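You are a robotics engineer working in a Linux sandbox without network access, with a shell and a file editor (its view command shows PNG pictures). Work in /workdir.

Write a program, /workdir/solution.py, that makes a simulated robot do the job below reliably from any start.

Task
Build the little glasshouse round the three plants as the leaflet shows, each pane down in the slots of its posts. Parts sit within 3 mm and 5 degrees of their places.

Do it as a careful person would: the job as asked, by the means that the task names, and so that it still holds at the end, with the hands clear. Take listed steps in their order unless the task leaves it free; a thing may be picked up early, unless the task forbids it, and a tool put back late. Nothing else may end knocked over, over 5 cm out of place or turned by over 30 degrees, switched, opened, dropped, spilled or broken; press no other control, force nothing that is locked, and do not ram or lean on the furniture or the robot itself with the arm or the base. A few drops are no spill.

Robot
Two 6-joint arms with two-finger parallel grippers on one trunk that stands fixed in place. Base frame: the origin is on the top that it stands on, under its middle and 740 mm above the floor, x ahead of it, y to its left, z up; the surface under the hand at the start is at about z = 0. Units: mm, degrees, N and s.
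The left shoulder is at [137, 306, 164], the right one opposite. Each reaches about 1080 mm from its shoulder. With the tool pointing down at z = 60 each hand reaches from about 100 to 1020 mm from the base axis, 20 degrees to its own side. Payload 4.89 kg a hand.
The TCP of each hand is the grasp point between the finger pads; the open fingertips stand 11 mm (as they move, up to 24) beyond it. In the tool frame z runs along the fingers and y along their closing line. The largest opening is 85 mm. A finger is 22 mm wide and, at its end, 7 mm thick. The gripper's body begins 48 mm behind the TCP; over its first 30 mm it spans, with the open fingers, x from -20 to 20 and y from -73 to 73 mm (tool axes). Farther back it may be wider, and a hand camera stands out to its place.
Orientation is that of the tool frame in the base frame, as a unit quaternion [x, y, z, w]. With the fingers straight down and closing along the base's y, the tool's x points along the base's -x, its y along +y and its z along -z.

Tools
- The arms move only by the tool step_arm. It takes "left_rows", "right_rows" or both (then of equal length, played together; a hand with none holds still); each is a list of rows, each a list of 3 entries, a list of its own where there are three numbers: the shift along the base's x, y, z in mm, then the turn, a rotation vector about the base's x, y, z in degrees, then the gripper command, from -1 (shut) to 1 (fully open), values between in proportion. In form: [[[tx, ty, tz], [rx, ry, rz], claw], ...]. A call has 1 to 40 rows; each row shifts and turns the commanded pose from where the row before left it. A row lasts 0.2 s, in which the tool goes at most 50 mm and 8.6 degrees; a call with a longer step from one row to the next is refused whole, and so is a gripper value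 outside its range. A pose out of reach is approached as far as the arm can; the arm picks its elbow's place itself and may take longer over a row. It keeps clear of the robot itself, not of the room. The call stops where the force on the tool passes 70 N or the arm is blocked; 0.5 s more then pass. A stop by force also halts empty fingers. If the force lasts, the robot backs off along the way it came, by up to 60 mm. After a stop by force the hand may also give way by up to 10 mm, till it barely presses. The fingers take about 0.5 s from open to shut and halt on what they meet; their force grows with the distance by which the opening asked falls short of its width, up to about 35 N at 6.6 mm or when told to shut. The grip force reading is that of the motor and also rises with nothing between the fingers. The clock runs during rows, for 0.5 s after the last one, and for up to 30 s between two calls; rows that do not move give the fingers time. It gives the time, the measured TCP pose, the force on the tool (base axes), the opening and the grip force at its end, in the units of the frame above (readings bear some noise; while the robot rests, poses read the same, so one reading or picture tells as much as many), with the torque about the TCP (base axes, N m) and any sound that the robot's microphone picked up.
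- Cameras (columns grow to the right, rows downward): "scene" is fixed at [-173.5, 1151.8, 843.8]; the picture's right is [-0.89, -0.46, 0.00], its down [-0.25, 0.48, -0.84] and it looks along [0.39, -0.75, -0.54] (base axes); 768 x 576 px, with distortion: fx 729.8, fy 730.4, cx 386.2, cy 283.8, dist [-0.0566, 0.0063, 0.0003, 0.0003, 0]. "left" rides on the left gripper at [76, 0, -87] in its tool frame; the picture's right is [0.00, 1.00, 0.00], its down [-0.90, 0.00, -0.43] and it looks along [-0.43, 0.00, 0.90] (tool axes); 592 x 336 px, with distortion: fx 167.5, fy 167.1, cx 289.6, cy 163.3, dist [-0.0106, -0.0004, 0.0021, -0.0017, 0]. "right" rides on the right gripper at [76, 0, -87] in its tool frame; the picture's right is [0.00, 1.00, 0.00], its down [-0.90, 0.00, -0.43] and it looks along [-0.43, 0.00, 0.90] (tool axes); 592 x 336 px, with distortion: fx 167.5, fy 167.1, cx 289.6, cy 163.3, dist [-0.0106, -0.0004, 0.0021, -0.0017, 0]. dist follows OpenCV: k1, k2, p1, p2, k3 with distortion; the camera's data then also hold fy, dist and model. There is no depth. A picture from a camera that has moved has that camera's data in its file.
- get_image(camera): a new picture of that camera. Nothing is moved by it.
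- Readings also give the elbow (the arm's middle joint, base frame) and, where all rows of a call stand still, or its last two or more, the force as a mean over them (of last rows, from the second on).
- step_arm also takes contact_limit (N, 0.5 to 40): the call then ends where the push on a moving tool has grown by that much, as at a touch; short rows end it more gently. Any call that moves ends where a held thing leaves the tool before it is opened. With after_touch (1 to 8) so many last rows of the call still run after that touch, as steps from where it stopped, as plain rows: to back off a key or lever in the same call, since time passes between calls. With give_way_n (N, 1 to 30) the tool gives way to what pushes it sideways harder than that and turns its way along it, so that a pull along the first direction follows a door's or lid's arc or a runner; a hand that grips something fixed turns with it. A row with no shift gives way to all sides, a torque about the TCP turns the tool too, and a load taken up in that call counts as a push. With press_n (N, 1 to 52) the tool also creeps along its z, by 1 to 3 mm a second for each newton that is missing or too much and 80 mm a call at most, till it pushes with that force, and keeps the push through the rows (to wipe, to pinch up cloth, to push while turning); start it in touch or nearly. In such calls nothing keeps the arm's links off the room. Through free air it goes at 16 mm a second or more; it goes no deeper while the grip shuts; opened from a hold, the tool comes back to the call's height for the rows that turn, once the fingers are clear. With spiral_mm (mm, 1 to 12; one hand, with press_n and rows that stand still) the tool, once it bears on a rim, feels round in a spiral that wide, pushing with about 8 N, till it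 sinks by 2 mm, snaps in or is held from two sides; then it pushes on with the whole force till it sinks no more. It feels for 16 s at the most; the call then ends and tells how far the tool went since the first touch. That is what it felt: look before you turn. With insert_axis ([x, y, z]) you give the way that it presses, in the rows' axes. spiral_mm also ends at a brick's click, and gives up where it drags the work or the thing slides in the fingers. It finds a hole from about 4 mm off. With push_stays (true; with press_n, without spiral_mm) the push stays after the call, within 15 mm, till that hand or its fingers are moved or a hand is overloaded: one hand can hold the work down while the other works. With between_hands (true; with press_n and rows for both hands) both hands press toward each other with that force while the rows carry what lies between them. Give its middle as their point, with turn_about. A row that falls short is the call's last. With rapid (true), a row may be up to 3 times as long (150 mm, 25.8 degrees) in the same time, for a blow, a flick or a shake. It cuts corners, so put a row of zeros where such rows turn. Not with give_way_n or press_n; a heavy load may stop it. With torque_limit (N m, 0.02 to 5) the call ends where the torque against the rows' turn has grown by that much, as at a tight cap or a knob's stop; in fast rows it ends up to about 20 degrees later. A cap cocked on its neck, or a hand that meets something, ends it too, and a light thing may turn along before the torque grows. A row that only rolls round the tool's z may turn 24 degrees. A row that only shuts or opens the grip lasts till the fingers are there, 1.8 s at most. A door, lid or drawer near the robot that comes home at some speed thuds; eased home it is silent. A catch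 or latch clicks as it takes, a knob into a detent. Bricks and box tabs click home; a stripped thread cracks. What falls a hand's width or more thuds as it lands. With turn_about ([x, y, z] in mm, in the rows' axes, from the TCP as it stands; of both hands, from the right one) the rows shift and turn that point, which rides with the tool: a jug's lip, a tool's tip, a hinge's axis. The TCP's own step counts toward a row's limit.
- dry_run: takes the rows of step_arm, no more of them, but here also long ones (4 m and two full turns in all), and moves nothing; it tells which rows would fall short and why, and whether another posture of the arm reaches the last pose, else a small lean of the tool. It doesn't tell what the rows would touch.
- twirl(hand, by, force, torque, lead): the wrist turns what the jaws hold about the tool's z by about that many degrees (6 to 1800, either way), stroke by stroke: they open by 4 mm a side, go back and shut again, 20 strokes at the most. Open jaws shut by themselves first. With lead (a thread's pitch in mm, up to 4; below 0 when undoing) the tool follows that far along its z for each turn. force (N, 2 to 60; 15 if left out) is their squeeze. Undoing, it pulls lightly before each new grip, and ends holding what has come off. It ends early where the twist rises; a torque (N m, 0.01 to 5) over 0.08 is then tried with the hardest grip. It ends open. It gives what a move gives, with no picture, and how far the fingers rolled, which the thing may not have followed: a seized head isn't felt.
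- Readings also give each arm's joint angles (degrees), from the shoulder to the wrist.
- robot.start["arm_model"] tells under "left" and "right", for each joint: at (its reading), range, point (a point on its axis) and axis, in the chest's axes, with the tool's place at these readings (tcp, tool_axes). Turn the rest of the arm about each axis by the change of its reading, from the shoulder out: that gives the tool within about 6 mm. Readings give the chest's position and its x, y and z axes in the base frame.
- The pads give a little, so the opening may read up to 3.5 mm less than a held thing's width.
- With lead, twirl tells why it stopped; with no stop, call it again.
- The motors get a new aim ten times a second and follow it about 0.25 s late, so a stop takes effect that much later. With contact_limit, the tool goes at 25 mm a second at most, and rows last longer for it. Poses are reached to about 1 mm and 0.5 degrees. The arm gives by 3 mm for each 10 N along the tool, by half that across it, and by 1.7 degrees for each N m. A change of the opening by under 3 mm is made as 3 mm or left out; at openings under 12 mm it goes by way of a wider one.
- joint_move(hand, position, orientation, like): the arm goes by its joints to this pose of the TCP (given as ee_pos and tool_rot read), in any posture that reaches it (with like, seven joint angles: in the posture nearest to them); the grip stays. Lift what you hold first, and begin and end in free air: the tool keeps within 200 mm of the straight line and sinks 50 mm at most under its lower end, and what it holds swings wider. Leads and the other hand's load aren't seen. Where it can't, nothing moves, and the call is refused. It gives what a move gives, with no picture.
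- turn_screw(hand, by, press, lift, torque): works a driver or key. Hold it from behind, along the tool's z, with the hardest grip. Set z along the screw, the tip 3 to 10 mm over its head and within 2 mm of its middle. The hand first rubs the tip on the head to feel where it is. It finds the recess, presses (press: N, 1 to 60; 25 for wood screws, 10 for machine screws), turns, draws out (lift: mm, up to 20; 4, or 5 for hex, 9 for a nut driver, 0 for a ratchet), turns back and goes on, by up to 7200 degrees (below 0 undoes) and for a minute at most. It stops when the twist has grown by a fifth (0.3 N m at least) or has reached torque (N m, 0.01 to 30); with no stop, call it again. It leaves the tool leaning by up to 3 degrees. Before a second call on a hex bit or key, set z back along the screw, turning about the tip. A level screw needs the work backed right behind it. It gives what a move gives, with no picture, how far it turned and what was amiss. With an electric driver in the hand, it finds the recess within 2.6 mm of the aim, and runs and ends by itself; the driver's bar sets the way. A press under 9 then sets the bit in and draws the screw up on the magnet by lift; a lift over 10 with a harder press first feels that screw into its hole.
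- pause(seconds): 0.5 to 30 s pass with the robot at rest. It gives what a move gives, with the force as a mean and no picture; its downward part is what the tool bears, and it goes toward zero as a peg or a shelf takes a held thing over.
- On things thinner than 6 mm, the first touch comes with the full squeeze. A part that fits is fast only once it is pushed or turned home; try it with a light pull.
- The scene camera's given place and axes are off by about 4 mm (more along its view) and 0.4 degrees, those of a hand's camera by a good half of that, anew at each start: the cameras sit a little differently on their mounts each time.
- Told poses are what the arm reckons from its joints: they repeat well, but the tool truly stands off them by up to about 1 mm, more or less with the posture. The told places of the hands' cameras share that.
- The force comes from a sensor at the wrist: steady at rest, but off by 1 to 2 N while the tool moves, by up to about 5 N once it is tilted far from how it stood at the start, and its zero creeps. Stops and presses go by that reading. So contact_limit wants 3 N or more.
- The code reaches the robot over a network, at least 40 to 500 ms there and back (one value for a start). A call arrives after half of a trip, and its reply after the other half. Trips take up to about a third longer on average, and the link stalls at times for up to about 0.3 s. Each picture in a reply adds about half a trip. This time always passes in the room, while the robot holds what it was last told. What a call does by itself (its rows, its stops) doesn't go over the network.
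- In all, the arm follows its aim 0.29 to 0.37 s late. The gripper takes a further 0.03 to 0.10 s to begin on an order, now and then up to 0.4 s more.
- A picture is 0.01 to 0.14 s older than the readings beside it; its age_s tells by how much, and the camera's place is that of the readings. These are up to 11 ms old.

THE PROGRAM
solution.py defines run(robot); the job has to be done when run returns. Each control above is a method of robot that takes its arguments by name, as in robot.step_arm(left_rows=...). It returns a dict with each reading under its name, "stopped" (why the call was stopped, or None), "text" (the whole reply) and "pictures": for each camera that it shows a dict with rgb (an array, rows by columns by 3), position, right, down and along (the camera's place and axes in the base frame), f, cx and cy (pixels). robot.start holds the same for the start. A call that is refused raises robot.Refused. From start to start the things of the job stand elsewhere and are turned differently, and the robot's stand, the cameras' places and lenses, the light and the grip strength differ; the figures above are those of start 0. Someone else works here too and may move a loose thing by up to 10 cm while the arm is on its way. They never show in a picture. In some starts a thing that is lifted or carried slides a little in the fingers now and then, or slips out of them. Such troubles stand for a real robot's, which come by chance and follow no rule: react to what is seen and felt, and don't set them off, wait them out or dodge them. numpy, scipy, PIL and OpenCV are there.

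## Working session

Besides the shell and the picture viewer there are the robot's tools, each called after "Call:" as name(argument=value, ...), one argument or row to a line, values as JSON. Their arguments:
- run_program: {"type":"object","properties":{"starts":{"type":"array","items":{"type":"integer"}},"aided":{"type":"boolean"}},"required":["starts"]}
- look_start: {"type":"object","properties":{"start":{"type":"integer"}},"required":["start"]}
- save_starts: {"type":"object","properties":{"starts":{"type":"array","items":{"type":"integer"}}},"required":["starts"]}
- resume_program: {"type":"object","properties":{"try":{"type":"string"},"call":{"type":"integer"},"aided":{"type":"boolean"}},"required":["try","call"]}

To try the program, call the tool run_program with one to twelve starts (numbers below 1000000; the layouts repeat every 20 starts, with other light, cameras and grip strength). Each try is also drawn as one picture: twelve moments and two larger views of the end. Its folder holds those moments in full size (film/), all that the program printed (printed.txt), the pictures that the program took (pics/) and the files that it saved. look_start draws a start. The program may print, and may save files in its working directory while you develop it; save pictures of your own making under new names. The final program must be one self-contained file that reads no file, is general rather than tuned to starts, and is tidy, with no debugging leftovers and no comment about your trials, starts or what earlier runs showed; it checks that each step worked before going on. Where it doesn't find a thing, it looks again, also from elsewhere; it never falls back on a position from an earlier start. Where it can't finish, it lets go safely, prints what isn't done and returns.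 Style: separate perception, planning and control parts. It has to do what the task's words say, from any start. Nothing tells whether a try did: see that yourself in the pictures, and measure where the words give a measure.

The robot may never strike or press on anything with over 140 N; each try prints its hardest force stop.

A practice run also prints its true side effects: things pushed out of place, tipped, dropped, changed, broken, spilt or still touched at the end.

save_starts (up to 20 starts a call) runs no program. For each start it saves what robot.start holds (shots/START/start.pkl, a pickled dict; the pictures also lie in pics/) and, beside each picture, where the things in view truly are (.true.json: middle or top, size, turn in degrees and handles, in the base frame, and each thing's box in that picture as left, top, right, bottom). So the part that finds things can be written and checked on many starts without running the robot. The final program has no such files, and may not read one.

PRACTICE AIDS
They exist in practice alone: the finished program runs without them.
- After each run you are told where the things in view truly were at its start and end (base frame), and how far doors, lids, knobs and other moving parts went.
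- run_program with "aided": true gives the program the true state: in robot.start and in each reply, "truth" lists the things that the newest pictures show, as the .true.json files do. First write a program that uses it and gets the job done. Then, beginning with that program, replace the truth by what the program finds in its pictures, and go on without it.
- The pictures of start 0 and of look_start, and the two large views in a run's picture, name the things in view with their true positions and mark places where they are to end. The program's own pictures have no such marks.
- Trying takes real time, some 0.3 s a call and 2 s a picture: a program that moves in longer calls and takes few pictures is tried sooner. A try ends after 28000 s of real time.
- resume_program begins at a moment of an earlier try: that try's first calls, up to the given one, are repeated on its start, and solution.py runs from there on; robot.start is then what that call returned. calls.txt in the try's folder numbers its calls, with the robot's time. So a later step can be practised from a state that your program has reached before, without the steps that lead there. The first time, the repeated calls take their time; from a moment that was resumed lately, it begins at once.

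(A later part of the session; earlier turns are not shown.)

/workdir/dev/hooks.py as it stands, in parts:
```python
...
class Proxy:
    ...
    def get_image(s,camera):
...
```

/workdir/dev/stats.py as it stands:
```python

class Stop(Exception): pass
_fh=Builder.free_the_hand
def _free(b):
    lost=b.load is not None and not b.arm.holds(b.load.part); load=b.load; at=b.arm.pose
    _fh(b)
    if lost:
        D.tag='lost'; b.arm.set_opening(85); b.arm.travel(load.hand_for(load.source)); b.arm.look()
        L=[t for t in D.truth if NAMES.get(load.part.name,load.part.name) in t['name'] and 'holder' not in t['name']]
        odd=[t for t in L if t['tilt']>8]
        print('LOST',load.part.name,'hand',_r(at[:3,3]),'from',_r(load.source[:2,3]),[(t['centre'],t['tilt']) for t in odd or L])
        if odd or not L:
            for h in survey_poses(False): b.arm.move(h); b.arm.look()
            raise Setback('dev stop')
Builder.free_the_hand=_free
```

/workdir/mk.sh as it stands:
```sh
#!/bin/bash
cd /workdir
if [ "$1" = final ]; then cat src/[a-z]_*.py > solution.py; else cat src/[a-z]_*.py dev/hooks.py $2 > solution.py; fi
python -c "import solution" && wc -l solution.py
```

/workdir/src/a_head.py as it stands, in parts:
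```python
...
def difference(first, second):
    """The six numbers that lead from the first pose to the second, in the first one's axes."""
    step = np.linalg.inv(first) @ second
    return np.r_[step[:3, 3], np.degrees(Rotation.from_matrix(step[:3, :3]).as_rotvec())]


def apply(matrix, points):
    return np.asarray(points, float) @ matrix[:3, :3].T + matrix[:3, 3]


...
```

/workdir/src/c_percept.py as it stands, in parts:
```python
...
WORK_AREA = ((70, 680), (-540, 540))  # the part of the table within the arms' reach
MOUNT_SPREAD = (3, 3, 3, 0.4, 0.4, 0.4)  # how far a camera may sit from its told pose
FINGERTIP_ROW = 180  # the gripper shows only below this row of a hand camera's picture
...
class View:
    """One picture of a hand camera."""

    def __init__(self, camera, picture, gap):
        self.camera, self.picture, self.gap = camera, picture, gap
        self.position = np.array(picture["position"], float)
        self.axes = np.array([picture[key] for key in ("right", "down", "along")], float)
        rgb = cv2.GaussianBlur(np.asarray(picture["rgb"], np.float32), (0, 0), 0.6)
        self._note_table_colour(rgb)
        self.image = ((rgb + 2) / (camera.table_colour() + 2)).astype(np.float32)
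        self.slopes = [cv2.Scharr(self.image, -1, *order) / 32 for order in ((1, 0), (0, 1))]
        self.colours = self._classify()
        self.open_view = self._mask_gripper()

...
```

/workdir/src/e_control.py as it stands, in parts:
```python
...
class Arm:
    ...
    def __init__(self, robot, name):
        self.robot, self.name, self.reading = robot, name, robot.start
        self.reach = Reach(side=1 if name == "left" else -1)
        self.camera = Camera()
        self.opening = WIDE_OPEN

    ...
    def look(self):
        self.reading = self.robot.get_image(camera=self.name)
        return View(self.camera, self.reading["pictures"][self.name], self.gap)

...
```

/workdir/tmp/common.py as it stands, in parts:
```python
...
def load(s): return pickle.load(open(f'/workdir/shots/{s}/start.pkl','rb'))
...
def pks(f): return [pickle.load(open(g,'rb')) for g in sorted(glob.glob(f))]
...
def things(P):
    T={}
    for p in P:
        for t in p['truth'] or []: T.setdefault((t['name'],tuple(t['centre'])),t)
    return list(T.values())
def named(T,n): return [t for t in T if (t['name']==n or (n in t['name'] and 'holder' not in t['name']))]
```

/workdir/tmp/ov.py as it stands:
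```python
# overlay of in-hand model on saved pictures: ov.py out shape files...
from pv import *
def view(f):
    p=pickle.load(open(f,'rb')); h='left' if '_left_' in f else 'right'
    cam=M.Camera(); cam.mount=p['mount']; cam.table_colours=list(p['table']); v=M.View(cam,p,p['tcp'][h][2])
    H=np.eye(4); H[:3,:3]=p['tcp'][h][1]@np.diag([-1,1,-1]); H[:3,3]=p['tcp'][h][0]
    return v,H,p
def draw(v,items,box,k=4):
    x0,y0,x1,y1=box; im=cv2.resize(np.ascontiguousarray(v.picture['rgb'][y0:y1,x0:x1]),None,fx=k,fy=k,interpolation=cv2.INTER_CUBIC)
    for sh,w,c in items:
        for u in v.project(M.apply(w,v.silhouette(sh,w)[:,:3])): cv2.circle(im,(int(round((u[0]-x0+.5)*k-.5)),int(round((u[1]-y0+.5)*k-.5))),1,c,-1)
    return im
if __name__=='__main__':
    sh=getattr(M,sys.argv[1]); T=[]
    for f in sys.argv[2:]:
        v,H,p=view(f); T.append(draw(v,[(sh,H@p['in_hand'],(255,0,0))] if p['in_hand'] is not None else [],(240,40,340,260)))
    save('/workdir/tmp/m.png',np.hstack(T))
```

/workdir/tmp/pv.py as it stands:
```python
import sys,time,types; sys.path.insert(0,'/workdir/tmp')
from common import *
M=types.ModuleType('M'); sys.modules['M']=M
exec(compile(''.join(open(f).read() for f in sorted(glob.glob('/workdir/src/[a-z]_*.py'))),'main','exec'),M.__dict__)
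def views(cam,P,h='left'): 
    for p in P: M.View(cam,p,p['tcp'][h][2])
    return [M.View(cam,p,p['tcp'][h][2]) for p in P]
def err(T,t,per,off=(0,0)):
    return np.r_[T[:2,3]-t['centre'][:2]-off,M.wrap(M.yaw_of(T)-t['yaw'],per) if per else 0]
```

Call:
run_program(
  starts=[20,22,23,24,25,26],
  aided=true,
)

```text
start 20: the program crashed; ended at 11 s after 6 calls; force stops 0; side effects: none; picture: runs/011_start20/film.png
truly, at the start (base frame, mm): slate plinth middle [213.0, 101.0, 12.0], turned -67.0 degrees; small maroon houseleek middle [422.0, 75.0, 31.0], turned -149.0 degrees; small spiky haworthia middle [516.0, 135.0, 33.0], turned -52.0 degrees; small red-tipped echeveria middle [492.0, 219.0, 29.0], turned -31.0 degrees; corner post middle [498.0, 451.0, 70.0], turned -90.0 degrees; corner post middle [499.0, 401.0, 70.0], turned -90.0 degrees; corner post middle [499.0, 351.0, 70.0], turned -90.0 degrees; corner post middle [499.0, 301.0, 70.0], turned -90.0 degrees; long pane middle [423.0, 369.0, 56.0], turned -93.0 degrees; long pane middle [383.0, 371.0, 56.0], turned -93.0 degrees; short pane middle [343.0, 373.0, 56.0], turned -93.0 degrees; short pane middle [303.0, 375.0, 56.0], turned -93.0 degrees; eaves frame middle [248.0, -245.0, 8.0], turned 46.0 degrees; gabled roof middle [496.0, -188.0, 39.0], turned -94.0 degrees; glasshouse leaflet middle [687.0, 1.0, 133.0], turned -90.0 degrees; corner post holder middle [499.0, 376.0, 11.0], turned -90.0 degrees
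truly, at the end (base frame, mm): slate plinth middle [213.0, 101.0, 12.0], turned -67.0 degrees; small maroon houseleek middle [422.0, 75.0, 31.0], turned -149.0 degrees; small spiky haworthia middle [516.0, 135.0, 33.0], turned -52.0 degrees; small red-tipped echeveria middle [492.0, 219.0, 29.0], turned -31.0 degrees; corner post middle [498.0, 451.0, 70.0], turned -90.0 degrees; corner post middle [499.0, 401.0, 70.0], turned -90.0 degrees; corner post middle [499.0, 351.0, 70.0], turned -90.0 degrees; corner post middle [499.0, 301.0, 70.0], turned -90.0 degrees; long pane middle [423.0, 369.0, 56.0], turned -93.0 degrees; long pane middle [383.0, 371.0, 56.0], turned -93.0 degrees; short pane middle [343.0, 373.0, 56.0], turned -93.0 degrees; short pane middle [303.0, 375.0, 56.0], turned -93.0 degrees; eaves frame middle [248.0, -245.0, 8.0], turned 46.0 degrees; gabled roof middle [496.0, -188.0, 39.0], turned -94.0 degrees; corner post holder middle [499.0, 376.0, 11.0], turned -90.0 degrees; pane holder middle [361.0, 372.0, 11.0], turned -93.0 degrees
Traceback (most recent call last):
  File "solution.py", line 1222, in run
    _run(Proxy(robot)); _log('END t',D.b.arm.reading['clock'],'cpu %.0f'%(time.process_time()-t),'pictures',D.n)
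    ~~~~^^^^^^^^^^^^^^
  File "solution.py", line 1133, in run
    builder.build()
    ~~~~~~~~~~~~~^^
  File "solution.py", line 855, in build
    self.retry(self.survey)
    ~~~~~~~~~~^^^^^^^^^^^^^
  File "solution.py", line 862, in retry
    return action()
  File "solution.py", line 1176, in g
    try: r=f(self,*a,**k)
           ~^^^^^^^^^^^^^
  File "solution.py", line 907, in survey
    views.append(self.arm.look())
                 ~~~~~~~~~~~~~^^
  File "solution.py", line 739, in look
    return View(self.camera, self.reading["pictures"][self.name], self.gap)
                                                                  ^^^^^^^^
  File "solution.py", line 735, in gap
    return self.reading[f"{self.name}_finger_gap"]
           ~~~~~~~~~~~~^^^^^^^^^^^^^^^^^^^^^^^^^^^
KeyError: 'left_finger_gap'

start 22: the program crashed; ended at 10 s after 6 calls; force stops 0; side effects: none; picture: runs/011_start22/film.png
truly, at the start (base frame, mm): slate plinth middle [347.0, 50.0, 12.0], turned -90.0 degrees; small maroon houseleek middle [197.0, 92.0, 31.0], turned 143.0 degrees; small spiky haworthia middle [470.0, -18.0, 33.0], turned 131.0 degrees; small red-tipped echeveria middle [530.0, 419.0, 29.0], turned -133.0 degrees; corner post middle [477.0, 342.0, 70.0], turned -95.0 degrees; corner post middle [473.0, 292.0, 70.0], turned -95.0 degrees; corner post middle [469.0, 242.0, 70.0], turned -95.0 degrees; corner post middle [465.0, 192.0, 70.0], turned -95.0 degrees; long pane middle [362.0, 275.0, 56.0], turned -122.0 degrees; long pane middle [328.0, 296.0, 56.0], turned -122.0 degrees; short pane middle [294.0, 317.0, 56.0], turned -122.0 degrees; short pane middle [260.0, 338.0, 56.0], turned -122.0 degrees; eaves frame middle [173.0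, -186.0, 8.0], turned 147.0 degrees; gabled roof middle [476.0, -309.0, 39.0], turned -83.0 degrees; potted ball-shaped echeveria middle [717.0, 475.0, 42.0], turned -88.0 degrees; potted olive haworthia middle [732.0, 570.0, 41.0], turned -95.0 degrees
truly, at the end (base frame, mm): slate plinth middle [347.0, 50.0, 12.0], turned -90.0 degrees; small maroon houseleek middle [197.0, 92.0, 31.0], turned 143.0 degrees; small spiky haworthia middle [470.0, -18.0, 33.0], turned 131.0 degrees; small red-tipped echeveria middle [530.0, 419.0, 29.0], turned -133.0 degrees; corner post middle [477.0, 342.0, 70.0], turned -95.0 degrees; corner post middle [473.0, 292.0, 70.0], turned -95.0 degrees; corner post middle [469.0, 242.0, 70.0], turned -95.0 degrees; corner post middle [465.0, 192.0, 70.0], turned -95.0 degrees; long pane middle [362.0, 275.0, 56.0], turned -122.0 degrees; long pane middle [328.0, 296.0, 56.0], turned -122.0 degrees; short pane middle [294.0, 317.0, 56.0], turned -122.0 degrees; short pane middle [260.0, 338.0, 56.0], turned -122.0 degrees; eaves frame middle [173.0, -186.0, 8.0], turned 147.0 degrees; gabled roof middle [476.0, -309.0, 39.0], turned -83.0 degrees; corner post holder middle [471.0, 267.0, 11.0], turned -95.0 degrees; potted yellow-green haworthia middle [732.0, 380.0, 39.0], turned -81.0 degrees
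Traceback (most recent call last):
  File "solution.py", line 1222, in run
    _run(Proxy(robot)); _log('END t',D.b.arm.reading['clock'],'cpu %.0f'%(time.process_time()-t),'pictures',D.n)
    ~~~~^^^^^^^^^^^^^^
  File "solution.py", line 1133, in run
    builder.build()
    ~~~~~~~~~~~~~^^
  File "solution.py", line 855, in build
    self.retry(self.survey)
    ~~~~~~~~~~^^^^^^^^^^^^^
  File "solution.py", line 862, in retry
    return action()
  File "solution.py", line 1176, in g
    try: r=f(self,*a,**k)
           ~^^^^^^^^^^^^^
  File "solution.py", line 907, in survey
    views.append(self.arm.look())
                 ~~~~~~~~~~~~~^^
  File "solution.py", line 739, in look
    return View(self.camera, self.reading["pictures"][self.name], self.gap)
                                                                  ^^^^^^^^
  File "solution.py", line 735, in gap
    return self.reading[f"{self.name}_finger_gap"]
           ~~~~~~~~~~~~^^^^^^^^^^^^^^^^^^^^^^^^^^^
KeyError: 'left_finger_gap'

start 23: the program crashed; ended at 12 s after 6 calls; force stops 0; side effects: none; picture: runs/011_start23/film.png
truly, at the start (base frame, mm): slate plinth middle [351.0, 5.0, 12.0], turned -94.0 degrees; small maroon houseleek middle [507.0, 30.0, 31.0], turned -84.0 degrees; small spiky haworthia middle [620.0, 227.0, 33.0], turned -61.0 degrees; small red-tipped echeveria middle [527.0, -55.0, 29.0], turned -1.0 degrees; corner post middle [437.0, 377.0, 70.0], turned -80.0 degrees; corner post middle [445.0, 327.0, 70.0], turned -80.0 degrees; corner post middle [454.0, 278.0, 70.0], turned -80.0 degrees; corner post middle [462.0, 229.0, 70.0], turned -80.0 degrees; long pane middle [338.0, 216.0, 56.0], turned -118.0 degrees; long pane middle [303.0,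 235.0, 56.0], turned -118.0 degrees; short pane middle [268.0, 254.0, 56.0], turned -118.0 degrees; short pane middle [232.0, 273.0, 56.0], turned -118.0 degrees; eaves frame middle [257.0, -241.0, 8.0], turned 170.0 degrees; gabled roof middle [496.0, -254.0, 39.0], turned -91.0 degrees; potted yellow-green haworthia middle [732.0, 330.0, 39.0], turned -81.0 degrees; potted ball-shaped echeveria middle [717.0, 425.0, 42.0], turned -88.0 degrees
truly, at the end (base frame, mm): slate plinth middle [351.0, 5.0, 12.0], turned -94.0 degrees; small maroon houseleek middle [507.0, 30.0, 31.0], turned -84.0 degrees; small spiky haworthia middle [620.0, 227.0, 33.0], turned -61.0 degrees; small red-tipped echeveria middle [527.0, -55.0, 29.0], turned -1.0 degrees; corner post middle [437.0, 377.0, 70.0], turned -80.0 degrees; corner post middle [445.0, 327.0, 70.0], turned -80.0 degrees; corner post middle [454.0, 278.0, 70.0], turned -80.0 degrees; corner post middle [462.0, 229.0, 70.0], turned -80.0 degrees; long pane middle [338.0, 216.0, 56.0], turned -118.0 degrees; long pane middle [303.0, 235.0, 56.0], turned -118.0 degrees; short pane middle [268.0, 254.0, 56.0], turned -118.0 degrees; short pane middle [232.0, 273.0, 56.0], turned -118.0 degrees; eaves frame middle [257.0, -241.0, 8.0], turned 170.0 degrees; gabled roof middle [496.0, -254.0, 39.0], turned -91.0 degrees; corner post holder middle [449.0, 303.0, 11.0], turned -80.0 degrees; potted yellow-green haworthia middle [732.0, 330.0, 39.0], turned -81.0 degrees
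Traceback (most recent call last):
  File "solution.py", line 1222, in run
    _run(Proxy(robot)); _log('END t',D.b.arm.reading['clock'],'cpu %.0f'%(time.process_time()-t),'pictures',D.n)
    ~~~~^^^^^^^^^^^^^^
  File "solution.py", line 1133, in run
    builder.build()
    ~~~~~~~~~~~~~^^
  File "solution.py", line 855, in build
    self.retry(self.survey)
    ~~~~~~~~~~^^^^^^^^^^^^^
  File "solution.py", line 862, in retry
    return action()
  File "solution.py", line 1176, in g
    try: r=f(self,*a,**k)
           ~^^^^^^^^^^^^^
  File "solution.py", line 907, in survey
    views.append(self.arm.look())
                 ~~~~~~~~~~~~~^^
  File "solution.py", line 739, in look
    return View(self.camera, self.reading["pictures"][self.name], self.gap)
                                                                  ^^^^^^^^
  File "solution.py", line 735, in gap
    return self.reading[f"{self.name}_finger_gap"]
           ~~~~~~~~~~~~^^^^^^^^^^^^^^^^^^^^^^^^^^^
KeyError: 'left_finger_gap'

start 24: the program crashed; ended at 13 s after 6 calls; force stops 0; side effects: none; picture: runs/011_start24/film.png
truly, at the start (base frame, mm): slate plinth middle [274.0, -60.0, 12.0], turned -124.0 degrees; small maroon houseleek middle [454.0, -130.0, 31.0], turned 105.0 degrees; small spiky haworthia middle [489.0, -6.0, 33.0], turned -77.0 degrees; small red-tipped echeveria middle [469.0, 95.0, 29.0], turned 71.0 degrees; corner post middle [505.0, 353.0, 70.0], turned -91.0 degrees; corner post middle [505.0, 303.0, 70.0], turned -91.0 degrees; corner post middle [504.0, 253.0, 70.0], turned -91.0 degrees; corner post middle [504.0, 203.0, 70.0], turned -91.0 degrees; long pane middle [349.0, 287.0, 56.0], turned -65.0 degrees; long pane middle [313.0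, 270.0, 56.0], turned -65.0 degrees; short pane middle [276.0, 253.0, 56.0], turned -65.0 degrees; short pane middle [240.0, 236.0, 56.0], turned -65.0 degrees; eaves frame middle [260.0, -330.0, 8.0], turned 138.0 degrees; gabled roof middle [498.0, -292.0, 39.0], turned -86.0 degrees; potted ball-shaped echeveria middle [717.0, 425.0, 42.0], turned -88.0 degrees; glasshouse leaflet middle [683.0, -173.0, 133.0], turned -90.0 degrees
truly, at the end (base frame, mm): slate plinth middle [274.0, -60.0, 12.0], turned -124.0 degrees; small maroon houseleek middle [454.0, -130.0, 31.0], turned 105.0 degrees; small spiky haworthia middle [489.0, -6.0, 33.0], turned -77.0 degrees; small red-tipped echeveria middle [469.0, 95.0, 29.0], turned 71.0 degrees; corner post middle [505.0, 353.0, 70.0], turned -91.0 degrees; corner post middle [505.0, 303.0, 70.0], turned -91.0 degrees; corner post middle [504.0, 253.0, 70.0], turned -91.0 degrees; corner post middle [504.0, 203.0, 70.0], turned -91.0 degrees; long pane middle [349.0, 287.0, 56.0], turned -65.0 degrees; long pane middle [313.0, 270.0, 56.0], turned -65.0 degrees; short pane middle [276.0, 253.0, 56.0], turned -65.0 degrees; short pane middle [240.0, 236.0, 56.0], turned -65.0 degrees; eaves frame middle [260.0, -330.0, 8.0], turned 138.0 degrees; gabled roof middle [498.0, -292.0, 39.0], turned -86.0 degrees; corner post holder middle [505.0, 278.0, 11.0], turned -91.0 degrees; potted yellow-green haworthia middle [732.0, 330.0, 39.0], turned -81.0 degrees
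Traceback (most recent call last):
  File "solution.py", line 1222, in run
    _run(Proxy(robot)); _log('END t',D.b.arm.reading['clock'],'cpu %.0f'%(time.process_time()-t),'pictures',D.n)
    ~~~~^^^^^^^^^^^^^^
  File "solution.py", line 1133, in run
    builder.build()
    ~~~~~~~~~~~~~^^
  File "solution.py", line 855, in build
    self.retry(self.survey)
    ~~~~~~~~~~^^^^^^^^^^^^^
  File "solution.py", line 862, in retry
    return action()
  File "solution.py", line 1176, in g
    try: r=f(self,*a,**k)
           ~^^^^^^^^^^^^^
  File "solution.py", line 907, in survey
    views.append(self.arm.look())
                 ~~~~~~~~~~~~~^^
  File "solution.py", line 739, in look
    return View(self.camera, self.reading["pictures"][self.name], self.gap)
                                                                  ^^^^^^^^
  File "solution.py", line 735, in gap
    return self.reading[f"{self.name}_finger_gap"]
           ~~~~~~~~~~~~^^^^^^^^^^^^^^^^^^^^^^^^^^^
KeyError: 'left_finger_gap'

start 25: the program crashed; ended at 10 s after 6 calls; force stops 0; side effects: none; picture: runs/011_start25/film.png
truly, at the start (base frame, mm): slate plinth middle [235.0, 95.0, 12.0], turned 42.0 degrees; small maroon houseleek middle [501.0, 99.0, 31.0], turned -2.0 degrees; small spiky haworthia middle [461.0, 204.0, 33.0], turned -82.0 degrees; small red-tipped echeveria middle [610.0, 271.0, 29.0], turned 8.0 degrees; corner post middle [497.0, 425.0, 70.0], turned -90.0 degrees; corner post middle [497.0, 375.0, 70.0], turned -90.0 degrees; corner post middle [497.0, 325.0, 70.0], turned -90.0 degrees; corner post middle [497.0, 275.0, 70.0], turned -90.0 degrees; long pane middle [442.0, 352.0, 56.0], turned -90.0 degrees; long pane middle [402.0, 352.0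, 56.0], turned -90.0 degrees; short pane middle [362.0, 352.0, 56.0], turned -90.0 degrees; short pane middle [322.0, 352.0, 56.0], turned -90.0 degrees; eaves frame middle [184.0, -183.0, 8.0], turned 155.0 degrees; gabled roof middle [502.0, -157.0, 39.0], turned -91.0 degrees; glasshouse leaflet middle [685.0, 19.0, 133.0], turned -90.0 degrees; potted ball-shaped echeveria middle [717.0, 525.0, 42.0], turned -88.0 degrees
truly, at the end (base frame, mm): slate plinth middle [235.0, 95.0, 12.0], turned 42.0 degrees; small maroon houseleek middle [501.0, 99.0, 31.0], turned -2.0 degrees; small spiky haworthia middle [461.0, 204.0, 33.0], turned -82.0 degrees; small red-tipped echeveria middle [610.0, 271.0, 29.0], turned 8.0 degrees; corner post middle [497.0, 425.0, 70.0], turned -90.0 degrees; corner post middle [497.0, 375.0, 70.0], turned -90.0 degrees; corner post middle [497.0, 325.0, 70.0], turned -90.0 degrees; corner post middle [497.0, 275.0, 70.0], turned -90.0 degrees; long pane middle [442.0, 352.0, 56.0], turned -90.0 degrees; long pane middle [402.0, 352.0, 56.0], turned -90.0 degrees; short pane middle [362.0, 352.0, 56.0], turned -90.0 degrees; short pane middle [322.0, 352.0, 56.0], turned -90.0 degrees; eaves frame middle [184.0, -183.0, 8.0], turned 155.0 degrees; gabled roof middle [502.0, -157.0, 39.0], turned -91.0 degrees; corner post holder middle [497.0, 350.0, 11.0], turned -90.0 degrees; pane holder middle [380.0, 352.0, 11.0], turned -90.0 degrees
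Traceback (most recent call last):
  File "solution.py", line 1222, in run
    _run(Proxy(robot)); _log('END t',D.b.arm.reading['clock'],'cpu %.0f'%(time.process_time()-t),'pictures',D.n)
    ~~~~^^^^^^^^^^^^^^
  File "solution.py", line 1133, in run
    builder.build()
    ~~~~~~~~~~~~~^^
  File "solution.py", line 855, in build
    self.retry(self.survey)
    ~~~~~~~~~~^^^^^^^^^^^^^
  File "solution.py", line 862, in retry
    return action()
  File "solution.py", line 1176, in g
    try: r=f(self,*a,**k)
           ~^^^^^^^^^^^^^
  File "solution.py", line 907, in survey
    views.append(self.arm.look())
                 ~~~~~~~~~~~~~^^
  File "solution.py", line 739, in look
    return View(self.camera, self.reading["pictures"][self.name], self.gap)
                                                                  ^^^^^^^^
  File "solution.py", line 735, in gap
    return self.reading[f"{self.name}_finger_gap"]
           ~~~~~~~~~~~~^^^^^^^^^^^^^^^^^^^^^^^^^^^
KeyError: 'left_finger_gap'

start 26: the program crashed; ended at 11 s after 6 calls; force stops 0; side effects: none; picture: runs/011_start26/film.png
truly, at the start (base frame, mm): slate plinth middle [369.0, 21.0, 12.0], turned -97.0 degrees; small maroon houseleek middle [523.0, -96.0, 31.0], turned -1.0 degrees; small spiky haworthia middle [181.0, -24.0, 33.0], turned -64.0 degrees; small red-tipped echeveria middle [529.0, 62.0, 29.0], turned -14.0 degrees; corner post middle [550.0, 337.0, 70.0], turned -89.0 degrees; corner post middle [550.0, 287.0, 70.0], turned -89.0 degrees; corner post middle [551.0, 237.0, 70.0], turned -89.0 degrees; corner post middle [552.0, 187.0, 70.0], turned -89.0 degrees; long pane middle [386.0, 276.0, 56.0], turned -77.0 degrees; long pane middle [347.0,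 267.0, 56.0], turned -77.0 degrees; short pane middle [308.0, 258.0, 56.0], turned -77.0 degrees; short pane middle [269.0, 248.0, 56.0], turned -77.0 degrees; eaves frame middle [291.0, -263.0, 8.0], turned -162.0 degrees; gabled roof middle [498.0, -271.0, 39.0], turned -91.0 degrees; glasshouse leaflet middle [686.0, -80.0, 133.0], turned -90.0 degrees; potted yellow-green haworthia middle [732.0, 330.0, 39.0], turned -81.0 degrees
truly, at the end (base frame, mm): slate plinth middle [369.0, 21.0, 12.0], turned -97.0 degrees; small maroon houseleek middle [523.0, -96.0, 31.0], turned -1.0 degrees; small spiky haworthia middle [181.0, -24.0, 33.0], turned -64.0 degrees; small red-tipped echeveria middle [529.0, 62.0, 29.0], turned -14.0 degrees; corner post middle [550.0, 337.0, 70.0], turned -89.0 degrees; corner post middle [550.0, 287.0, 70.0], turned -89.0 degrees; corner post middle [551.0, 237.0, 70.0], turned -89.0 degrees; corner post middle [552.0, 187.0, 70.0], turned -89.0 degrees; long pane middle [386.0, 276.0, 56.0], turned -77.0 degrees; long pane middle [347.0, 267.0, 56.0], turned -77.0 degrees; short pane middle [308.0, 258.0, 56.0], turned -77.0 degrees; short pane middle [269.0, 248.0, 56.0], turned -77.0 degrees; eaves frame middle [291.0, -263.0, 8.0], turned -162.0 degrees; gabled roof middle [498.0, -271.0, 39.0], turned -91.0 degrees; corner post holder middle [551.0, 262.0, 11.0], turned -89.0 degrees; potted yellow-green haworthia middle [732.0, 330.0, 39.0], turned -81.0 degrees
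Traceback (most recent call last):
  File "solution.py", line 1222, in run
    _run(Proxy(robot)); _log('END t',D.b.arm.reading['clock'],'cpu %.0f'%(time.process_time()-t),'pictures',D.n)
    ~~~~^^^^^^^^^^^^^^
  File "solution.py", line 1133, in run
    builder.build()
    ~~~~~~~~~~~~~^^
  File "solution.py", line 855, in build
    self.retry(self.survey)
    ~~~~~~~~~~^^^^^^^^^^^^^
  File "solution.py", line 862, in retry
    return action()
  File "solution.py", line 1176, in g
    try: r=f(self,*a,**k)
           ~^^^^^^^^^^^^^
  File "solution.py", line 907, in survey
    views.append(self.arm.look())
                 ~~~~~~~~~~~~~^^
  File "solution.py", line 739, in look
    return View(self.camera, self.reading["pictures"][self.name], self.gap)
                                                                  ^^^^^^^^
  File "solution.py", line 735, in gap
    return self.reading[f"{self.name}_finger_gap"]
           ~~~~~~~~~~~~^^^^^^^^^^^^^^^^^^^^^^^^^^^
KeyError: 'left_finger_gap'
```

```bash
cd /workdir/tmp && cat > t5.py <<'E'
from ov import *
def rel(v,H):
    C=np.eye(4); C[:3,:3]=v.axes.T; C[:3,3]=v.position; return np.linalg.inv(H)@C
S=load(0); p=S['pictures']['left']; print({k:v for k,v in p.items() if k!='rgb'},S['left_tool_rot'])
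R0=None
for f in sorted(glob.glob(sys.argv[1]+'/x*.pkl')):
    v,H,p=view(f); R=rel(v,H)
    if R0 is None: R0=R; print(np.round(R,3))
    d=M.difference(np.eye(4),R@np.linalg.inv(R0))
    if np.abs(d[:3]).max()>.25 or np.abs(d[3:]).max()>.15: print(f[-22:],np.round(d,2))
E
python t5.py ../runs/010_start20
```

```text
{'position': array([418. , 551.5, 415.9]), 'right': array([ 3.e-04,  1.e+00, -0.e+00]), 'down': array([ 9.026e-01, -3.000e-04,  4.304e-01]), 'along': array([ 4.304e-01, -1.000e-04, -9.026e-01]), 'f': 167.5, 'cx': 289.6, 'cy': 163.3, 'fy': 167.1, 'dist': array([-0.0106, -0.0004,  0.0021, -0.0017,  0.    ]), 'model': 'radial', 'age_s': 0.072} [0.0, 1.0, 0.0, 0.0]
[[-1.00e-03  9.03e-01  4.30e-01 -7.69e+01]
 [ 1.00e+00  0.00e+00  1.00e-03  1.00e-01]
 [ 1.00e-03  4.30e-01 -9.03e-01  8.66e+01]
 [ 0.00e+00  0.00e+00  0.00e+00  1.00e+00]]
x001_left_00survey.pkl [ 0.47  0.09 -0.21 -0.03  0.14  0.02]
x002_left_00survey.pkl [ 0.39  0.41 -0.34 -0.12  0.04  0.01]
x003_left_00survey.pkl [ 0.26  0.41 -0.18 -0.    0.03  0.01]
x004_left_00survey.pkl [ 0.09  0.11  0.26  0.08 -0.08  0.02]
20/x006_left_00cal.pkl [ 2.02 -0.97  0.09 -0.17  0.02 -0.09]
20/x007_left_00cal.pkl [ 0.25 -1.17  0.03  0.07  0.09  0.02]
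20/x008_left_00cal.pkl [ 0.32  0.41  0.14  0.   -0.06  0.03]
20/x009_left_00cal.pkl [ 1.9   0.74  0.18 -0.09 -0.03 -0.07]
/x010_left_00sight.pkl [ 0.19  0.7   0.29 -0.06 -0.02  0.1 ]
/x011_left_00sight.pkl [ 0.18  0.52  0.32 -0.05  0.04  0.11]
0/x012_left_00grip.pkl [ 0.13  0.38 -0.03  0.   -0.06 -0.01]
0/x013_left_00held.pkl [ 0.35 -0.99  0.11 -0.04  0.    0.06]
0/x014_left_00done.pkl [ 0.58 -1.11  0.17  0.03  0.15 -0.05]
/x015_left_01sight.pkl [ 0.88 -1.31 -0.07 -0.05 -0.01  0.04]
/x016_left_01sight.pkl [ 0.83 -1.32  0.06  0.02  0.05  0.07]
0/x017_left_01grip.pkl [ 0.46 -1.24  0.07 -0.03  0.04  0.07]
0/x018_left_01held.pkl [ 0.49 -0.96  0.08 -0.08  0.04 -0.05]
0/x019_left_01done.pkl [ 0.8  -1.24 -0.02 -0.05  0.02 -0.02]
/x020_left_02sight.pkl [ 1.67  0.84  0.39 -0.11 -0.07 -0.01]
x021_left_02survey.pkl [-0.15  0.34  0.16  0.07  0.03 -0.05]
x022_left_02survey.pkl [ 0.5  -0.03 -0.25 -0.02 -0.02  0.09]
x023_left_02survey.pkl [ 0.36  0.17 -0.26  0.01  0.05  0.01]
x024_left_02survey.pkl [0.46 0.53 0.08 0.02 0.05 0.04]
x026_left_02survey.pkl [ 0.19  0.36 -0.07  0.11 -0.03 -0.01]
/x027_left_02sight.pkl [ 1.34  1.11  0.08 -0.08 -0.13 -0.04]
x028_left_02survey.pkl [ 0.25  0.05 -0.35  0.02 -0.03  0.02]
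x031_left_02survey.pkl [ 0.33  0.28  0.02 -0.11 -0.05 -0.03]
/x034_left_02sight.pkl [ 1.48  0.97  0.31 -0.04 -0.17  0.03]
x036_left_02survey.pkl [ 0.09  0.09 -0.13 -0.17  0.19 -0.05]
x038_left_02survey.pkl [ 0.3   0.49 -0.    0.02 -0.02  0.06]
x039_left_02survey.pkl [-0.27  0.08  0.21  0.06 -0.04  0.1 ]
x040_left_02survey.pkl [ 0.39 -0.15  0.31  0.06 -0.05 -0.07]
/x041_left_02sight.pkl [ 1.36  1.09  0.19 -0.12 -0.08 -0.06]
x043_left_02survey.pkl [0.32 0.09 0.07 0.06 0.04 0.04]
x045_left_02survey.pkl [ 0.28  0.44 -0.26  0.01 -0.09  0.05]
x047_left_02survey.pkl [ 0.11  0.34  0.    0.1   0.04 -0.03]
/x048_left_02sight.pkl [ 1.16  0.59  0.12 -0.06 -0.07 -0.  ]
/x049_left_02sight.pkl [ 1.42  0.89  0.25 -0.04 -0.13  0.01]
0/x050_left_02grip.pkl [ 1.54  1.07  0.31 -0.1  -0.08 -0.06]
0/x051_left_02held.pkl [ 0.58 -1.33  0.22  0.01  0.05 -0.03]
0/x052_left_02done.pkl [ 0.75 -1.15  0.22 -0.03  0.05 -0.03]
/x053_left_03sight.pkl [ 1.69  0.99  0.02 -0.07 -0.19 -0.05]
/x054_left_03sight.pkl [ 1.37  0.58  0.38 -0.12 -0.19 -0.06]
0/x055_left_03grip.pkl [ 1.22  0.65  0.05 -0.05 -0.13 -0.05]
0/x056_left_03held.pkl [ 0.51  0.96  0.05 -0.04  0.04 -0.05]
0/x057_left_03done.pkl [ 0.41  0.38  0.35  0.03 -0.03 -0.07]
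/x058_left_04sight.pkl [ 0.42 -0.2   0.04  0.05 -0.02  0.03]
0/x061_left_04held.pkl [ 0.16  0.23  0.31  0.07 -0.07 -0.03]
0/x062_left_04done.pkl [ 0.47  0.5   0.17  0.08 -0.05  0.01]
/x063_left_05sight.pkl [ 1.16  0.91  0.59 -0.05 -0.07  0.03]
/x064_left_05sight.pkl [ 1.65  0.82  0.05 -0.04 -0.03  0.02]
0/x065_left_05grip.pkl [ 1.17  0.8   0.22 -0.05 -0.15 -0.01]
0/x066_left_05held.pkl [ 0.43  0.69  0.19  0.12 -0.11  0.  ]
0/x067_left_05done.pkl [0.44 0.65 0.04 0.03 0.07 0.01]
/x069_left_06sight.pkl [ 0.33  0.07  0.28  0.02 -0.09  0.03]
0/x070_left_06grip.pkl [-0.01 -0.03  0.31  0.03  0.   -0.02]
0/x071_left_06held.pkl [0.53 0.67 0.07 0.01 0.01 0.03]
0/x072_left_06done.pkl [ 0.57  0.7   0.37  0.06 -0.06  0.04]
/x073_left_07sight.pkl [ 1.67  0.81  0.33  0.01 -0.19  0.  ]
/x074_left_07sight.pkl [ 1.43  0.78  0.13 -0.04 -0.09 -0.01]
0/x075_left_07grip.pkl [ 1.43  0.9   0.45 -0.14 -0.06  0.01]
0/x076_left_07held.pkl [ 0.68 -1.01  0.   -0.01 -0.04  0.02]
0/x077_left_07done.pkl [ 0.54 -1.11  0.02 -0.08  0.1  -0.01]
/x078_left_08sight.pkl [ 1.33  0.94  0.17 -0.05 -0.12 -0.02]
/x079_left_08sight.pkl [ 1.38  0.93 -0.07 -0.06 -0.09 -0.02]
0/x080_left_08grip.pkl [ 1.54  0.92  0.12 -0.03 -0.01  0.02]
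0/x081_left_08held.pkl [ 0.43 -0.98  0.21 -0.06  0.07 -0.  ]
/x082_left_08sight.pkl [ 1.38  0.91  0.35 -0.01 -0.05 -0.03]
/x083_left_08sight.pkl [ 1.32  0.83  0.22 -0.09 -0.09 -0.09]
/x084_left_08sight.pkl [ 1.56  0.88  0.08 -0.09 -0.12  0.04]
/x085_left_08sight.pkl [ 1.7   0.95  0.35 -0.09 -0.03 -0.  ]
/x086_left_08sight.pkl [ 1.51  0.92  0.19 -0.08 -0.07  0.01]
/x087_left_08sight.pkl [ 1.46  0.81  0.2  -0.14 -0.13  0.02]
/x088_left_08sight.pkl [ 1.47  1.19  0.28 -0.1  -0.05  0.  ]
/x089_left_08sight.pkl [ 1.34  0.71  0.48 -0.06 -0.03  0.03]
/x090_left_08sight.pkl [ 1.1   1.11  0.22 -0.02 -0.08 -0.01]
/x091_left_08sight.pkl [ 1.67  0.83  0.1  -0.12 -0.08 -0.06]
/x092_left_08sight.pkl [ 1.62  0.92  0.12 -0.08 -0.02 -0.09]
/x093_left_08sight.pkl [ 1.48  1.05  0.05 -0.03 -0.1  -0.06]
/x094_left_08sight.pkl [ 1.37  0.63  0.19 -0.06 -0.06 -0.05]
/x095_left_08sight.pkl [ 1.79  1.08  0.07 -0.12 -0.11  0.05]
```

```bash
cd /workdir/tmp && cat > t6.py <<'E'
from pv import *
from scipy.spatial.transform import Rotation as Rot
C=pickle.load(open('/workdir/tmp/cal.pkl','rb'))
for d,s in [('010_start20',20),('010_start21',21),('006_start0',0),('006_start1',1),('006_start4',4),('006_start7',7),('008_start25',25),('009_start33',33)]:
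  for h in('left','right'):
    P=pks(f'../runs/{d}/x*_{h}_*.pkl')
    if len(P)<6: continue
    A=[];b=[];Q=[]
    for p in P:
        R=p['tcp'][h][1]; A.append(np.c_[R[:,:],np.eye(3)[:,:2]]); b.append(p['position']-p['tcp'][h][0])
        Q.append(R.T@np.array([p['right'],p['down'],p['along']]).T)
    A=np.vstack(A); b=np.concatenate(b); x=np.linalg.lstsq(A,b,rcond=None)[0]
    Q=Rot.from_matrix(Q); r=(Q*Q.mean().inv()).as_rotvec(degrees=True)
    pl=named(things(P),'plinth')[0]
    print(d,h,len(P),'c',np.round(x[:3],1),'b',np.round(x[3:],2),'res',np.round((A@x-b).reshape(-1,3).std(0),2),'rot',np.round(r.std(0),2),'plinth err',np.round(C[s,h][:2]-pl['centre'][:2],1))
E
python t6.py; python - <<'E'
import pickle
S=pickle.load(open('/workdir/shots/3/start.pkl','rb')); print(S['left_ee_pos'],S['left_tool_rot'],S['right_tool_rot'])
E
grep -m3 -o "left_tool_rot[^]]*]" -r ../runs/002_start1/printed.txt | head -3
```

```text
010_start20 left 96 c [ 75.7   0.  -86.7] b [-1.09  0.16] res [0.19 0.22 0.16] rot [0.07 0.07 0.04] plinth err [-1.1  0.6]
010_start21 left 28 c [ 75.7   0.  -86.7] b [0.25 1.17] res [0.19 0.17 0.14] rot [0.05 0.05 0.04] plinth err [0.8 0.8]
006_start0 left 52 c [ 75.7   0.  -86.6] b [0.72 1.21] res [0.23 0.2  0.22] rot [0.06 0.07 0.05] plinth err [0.6 1.3]
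006_start0 right 9 c [ 75.7  -0.  -87.1] b [0.37 1.72] res [0.15 0.17 0.1 ] rot [0.06 0.07 0.05] plinth err [0.2 2.2]
006_start1 left 53 c [ 75.6   0.  -86.7] b [-0.96  0.71] res [0.23 0.23 0.22] rot [0.07 0.1  0.05] plinth err [-0.3  0.7]
006_start1 right 8 c [ 75.8  -0.  -86.9] b [-1.33  0.47] res [0.3  0.21 0.2 ] rot [0.08 0.07 0.05] plinth err [-0.6  0.5]
006_start4 left 51 c [ 75.7   0.  -86.6] b [-1.44 -0.02] res [0.15 0.15 0.17] rot [0.06 0.05 0.05] plinth err [-1.7  0.3]
006_start4 right 13 c [ 75.7  -0.  -87. ] b [-1.57 -0.67] res [0.14 0.21 0.18] rot [0.04 0.05 0.05] plinth err [-1.1 -0.4]
006_start7 left 52 c [ 75.6  -0.  -86.7] b [ 0.92 -0.14] res [0.21 0.21 0.24] rot [0.08 0.07 0.05] plinth err [ 0.8 -0.2]
006_start7 right 13 c [ 75.7   0.1 -86.9] b [1.12 0.16] res [0.23 0.21 0.15] rot [0.08 0.05 0.05] plinth err [1.7 0.4]
008_start25 left 10 c [ 75.6  -0.1 -86.5] b [1.13 1.19] res [0.19 0.15 0.1 ] rot [0.05 0.05 0.02] plinth err [1.1 1.4]
009_start33 left 11 c [ 75.6   0.1 -86.6] b [0.04 0.94] res [0.22 0.17 0.16] rot [0.06 0.07 0.05] plinth err [-0.1  0.7]
[626.6, 392.3, 312.8] [0.0, 1.0, 0.0, 0.001] [0.0, 1.0, 0.0, -0.001]grep: ../runs/002_start1/printed.txt: No such file or directory
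```

```bash
cd /workdir && cat > tmp/ed.py <<'E'
def sub(p,a,b):
    p='/workdir/'+p; s=open(p).read(); assert s.count(a)>=1,(p,a); open(p,'w').write(s.replace(a,b))
def between(p,a,b,new):
    p='/workdir/'+p; s=open(p).read(); i=s.index(a); j=s.index(b,i) if b else len(s); open(p,'w').write(s[:i]+new+s[j:])
E
cd tmp && python - <<'E'
from ed import *
sub('src/e_control.py','''        self.reading = self.robot.get_image(camera=self.name)
        return View(self.camera, self.reading["pictures"][self.name], self.gap)''','''        picture = self.robot.get_image(camera=self.name)["pictures"][self.name]
        return View(self.camera, picture, self.pose, self.gap)''')
sub('src/c_percept.py','''    def __init__(self, camera, picture, gap):
        self.camera, self.picture, self.gap = camera, picture, gap
        self.position = np.array(picture["position"], float)
''','''    def __init__(self, camera, picture, hand, gap):
        self.camera, self.picture, self.gap = camera, picture, gap
        self.position = apply(hand, CAMERA_IN_HAND)  # so that what is seen and the hand share a frame
''')
sub('src/c_percept.py','''MOUNT_SPREAD =''','''CAMERA_IN_HAND = (-76, 0, 87)
MOUNT_SPREAD =''')
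sub('tmp/ov.py','''v=M.View(cam,p,p['tcp'][h][2])
    H=np.eye(4); H[:3,:3]=p['tcp'][h][1]@np.diag([-1,1,-1]); H[:3,3]=p['tcp'][h][0]
''','''H=hand(p,h); v=M.View(cam,p,H,p['tcp'][h][2])
''')
between('tmp/pv.py','def views','def err','''def hand(p,h='left'):
    H=np.eye(4); H[:3,:3]=p['tcp'][h][1]@np.diag([-1,1,-1]); H[:3,3]=p['tcp'][h][0]; return H
def views(cam,P,h='left'): 
    for p in P: M.View(cam,p,hand(p,h),p['tcp'][h][2])
    return [M.View(cam,p,hand(p,h),p['tcp'][h][2]) for p in P]
''')
E
cd ..; python - <<'E'
import pickle,numpy as np
for s in range(20):
    S=pickle.load(open(f'/workdir/shots/{s}/start.pkl','rb'))
    print([np.round(S['pictures'][h]['position']-S[h+'_ee_pos']).astype(int).tolist() for h in('left','right') if h in S['pictures']],end=' ')
E
./mk.sh dev dev/stats.py
```

```text
[[-75, 1, 87], [-75, 2, 87]] [[-77, 1, 87], [-78, 1, 87]] [[-75, -1, 87], [-75, -1, 87]] [[-75, 1, 87], [-74, 1, 87]] [[-77, 0, 87], [-77, 0, 87]] [[-76, 1, 86], [-77, 1, 87]] [[-76, -1, 87], [-76, -2, 87]] [[-74, 0, 87], [-74, 0, 87]] [[-77, 0, 86], [-77, -1, 87]] [[-76, -1, 87], [-75, -2, 87]] [[-77, -1, 87], [-77, -2, 87]] [[-76, -1, 87], [-76, -1, 87]] [[-75, -1, 87], [-74, 0, 87]] [[-77, 0, 87], [-77, 0, 87]] [[-76, -2, 87], [-76, -1, 87]] [[-75, -1, 86], [-74, -1, 87]] [[-75, 1, 87], [-76, 1, 87]] [[-76, 1, 87], [-76, 1, 87]] [[-77, 0, 86], [-78, 0, 87]] [[-75, -1, 87], [-74, 0, 87]] 1238 solution.py
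```

Call:
run_program(
  starts=[20],
  aided=true,
)

```text
start 20: the program ran to its end; ended at 730 s after 413 calls; force stops 0; side effects: none; picture: runs/012_start20/film.png
truly, at the start (base frame, mm): slate plinth middle [213.0, 101.0, 12.0], turned -67.0 degrees; small maroon houseleek middle [422.0, 75.0, 31.0], turned -149.0 degrees; small spiky haworthia middle [516.0, 135.0, 33.0], turned -52.0 degrees; small red-tipped echeveria middle [492.0, 219.0, 29.0], turned -31.0 degrees; corner post middle [498.0, 451.0, 70.0], turned -90.0 degrees; corner post middle [499.0, 401.0, 70.0], turned -90.0 degrees; corner post middle [499.0, 351.0, 70.0], turned -90.0 degrees; corner post middle [499.0, 301.0, 70.0], turned -90.0 degrees; long pane middle [423.0, 369.0, 56.0], turned -93.0 degrees; long pane middle [383.0, 371.0, 56.0], turned -93.0 degrees; short pane middle [343.0, 373.0, 56.0], turned -93.0 degrees; short pane middle [303.0, 375.0, 56.0], turned -93.0 degrees; eaves frame middle [248.0, -245.0, 8.0], turned 46.0 degrees; gabled roof middle [496.0, -188.0, 39.0], turned -94.0 degrees; glasshouse leaflet middle [687.0, 1.0, 133.0], turned -90.0 degrees; corner post holder middle [499.0, 376.0, 11.0], turned -90.0 degrees
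truly, at the end (base frame, mm): slate plinth middle [213.0, 101.0, 12.0], turned -67.0 degrees; small maroon houseleek middle [192.0, 150.0, 37.0], turned 134.0 degrees; small spiky haworthia middle [212.0, 102.0, 39.0], turned -29.0 degrees; small red-tipped echeveria middle [233.0, 54.0, 35.0], turned 172.0 degrees; corner post middle [296.0, 44.0, 69.0], turned -157.0 degrees; corner post middle [230.0, 201.0, 69.0], turned -68.0 degrees; corner post middle [129.0, 158.0, 69.0], turned -157.0 degrees; corner post middle [195.0, 1.0, 69.0], turned -67.0 degrees; long pane middle [161.0, 80.0, 74.0], turned 113.0 degrees; long pane middle [263.0, 122.0, 74.0], turned 113.0 degrees; short pane middle [179.0, 179.0, 74.0], turned -157.0 degrees; eaves frame middle [248.0, -245.0, 8.0], turned 46.0 degrees; gabled roof middle [496.0, -188.0, 39.0], turned -94.0 degrees
Setback: the short pane has been moved.
Setback: the short pane has been moved.
Setback: the fingers did not close on the short pane.
Setback: the short pane has been moved.
Setback: the fingers did not close on the short pane.
Setback: the short pane has been moved.
Setback: the short pane has been moved.
Setback: the short pane has been moved.
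Stopped, because there were too many setbacks.
Not done: short pane, eaves frame, roof.
```

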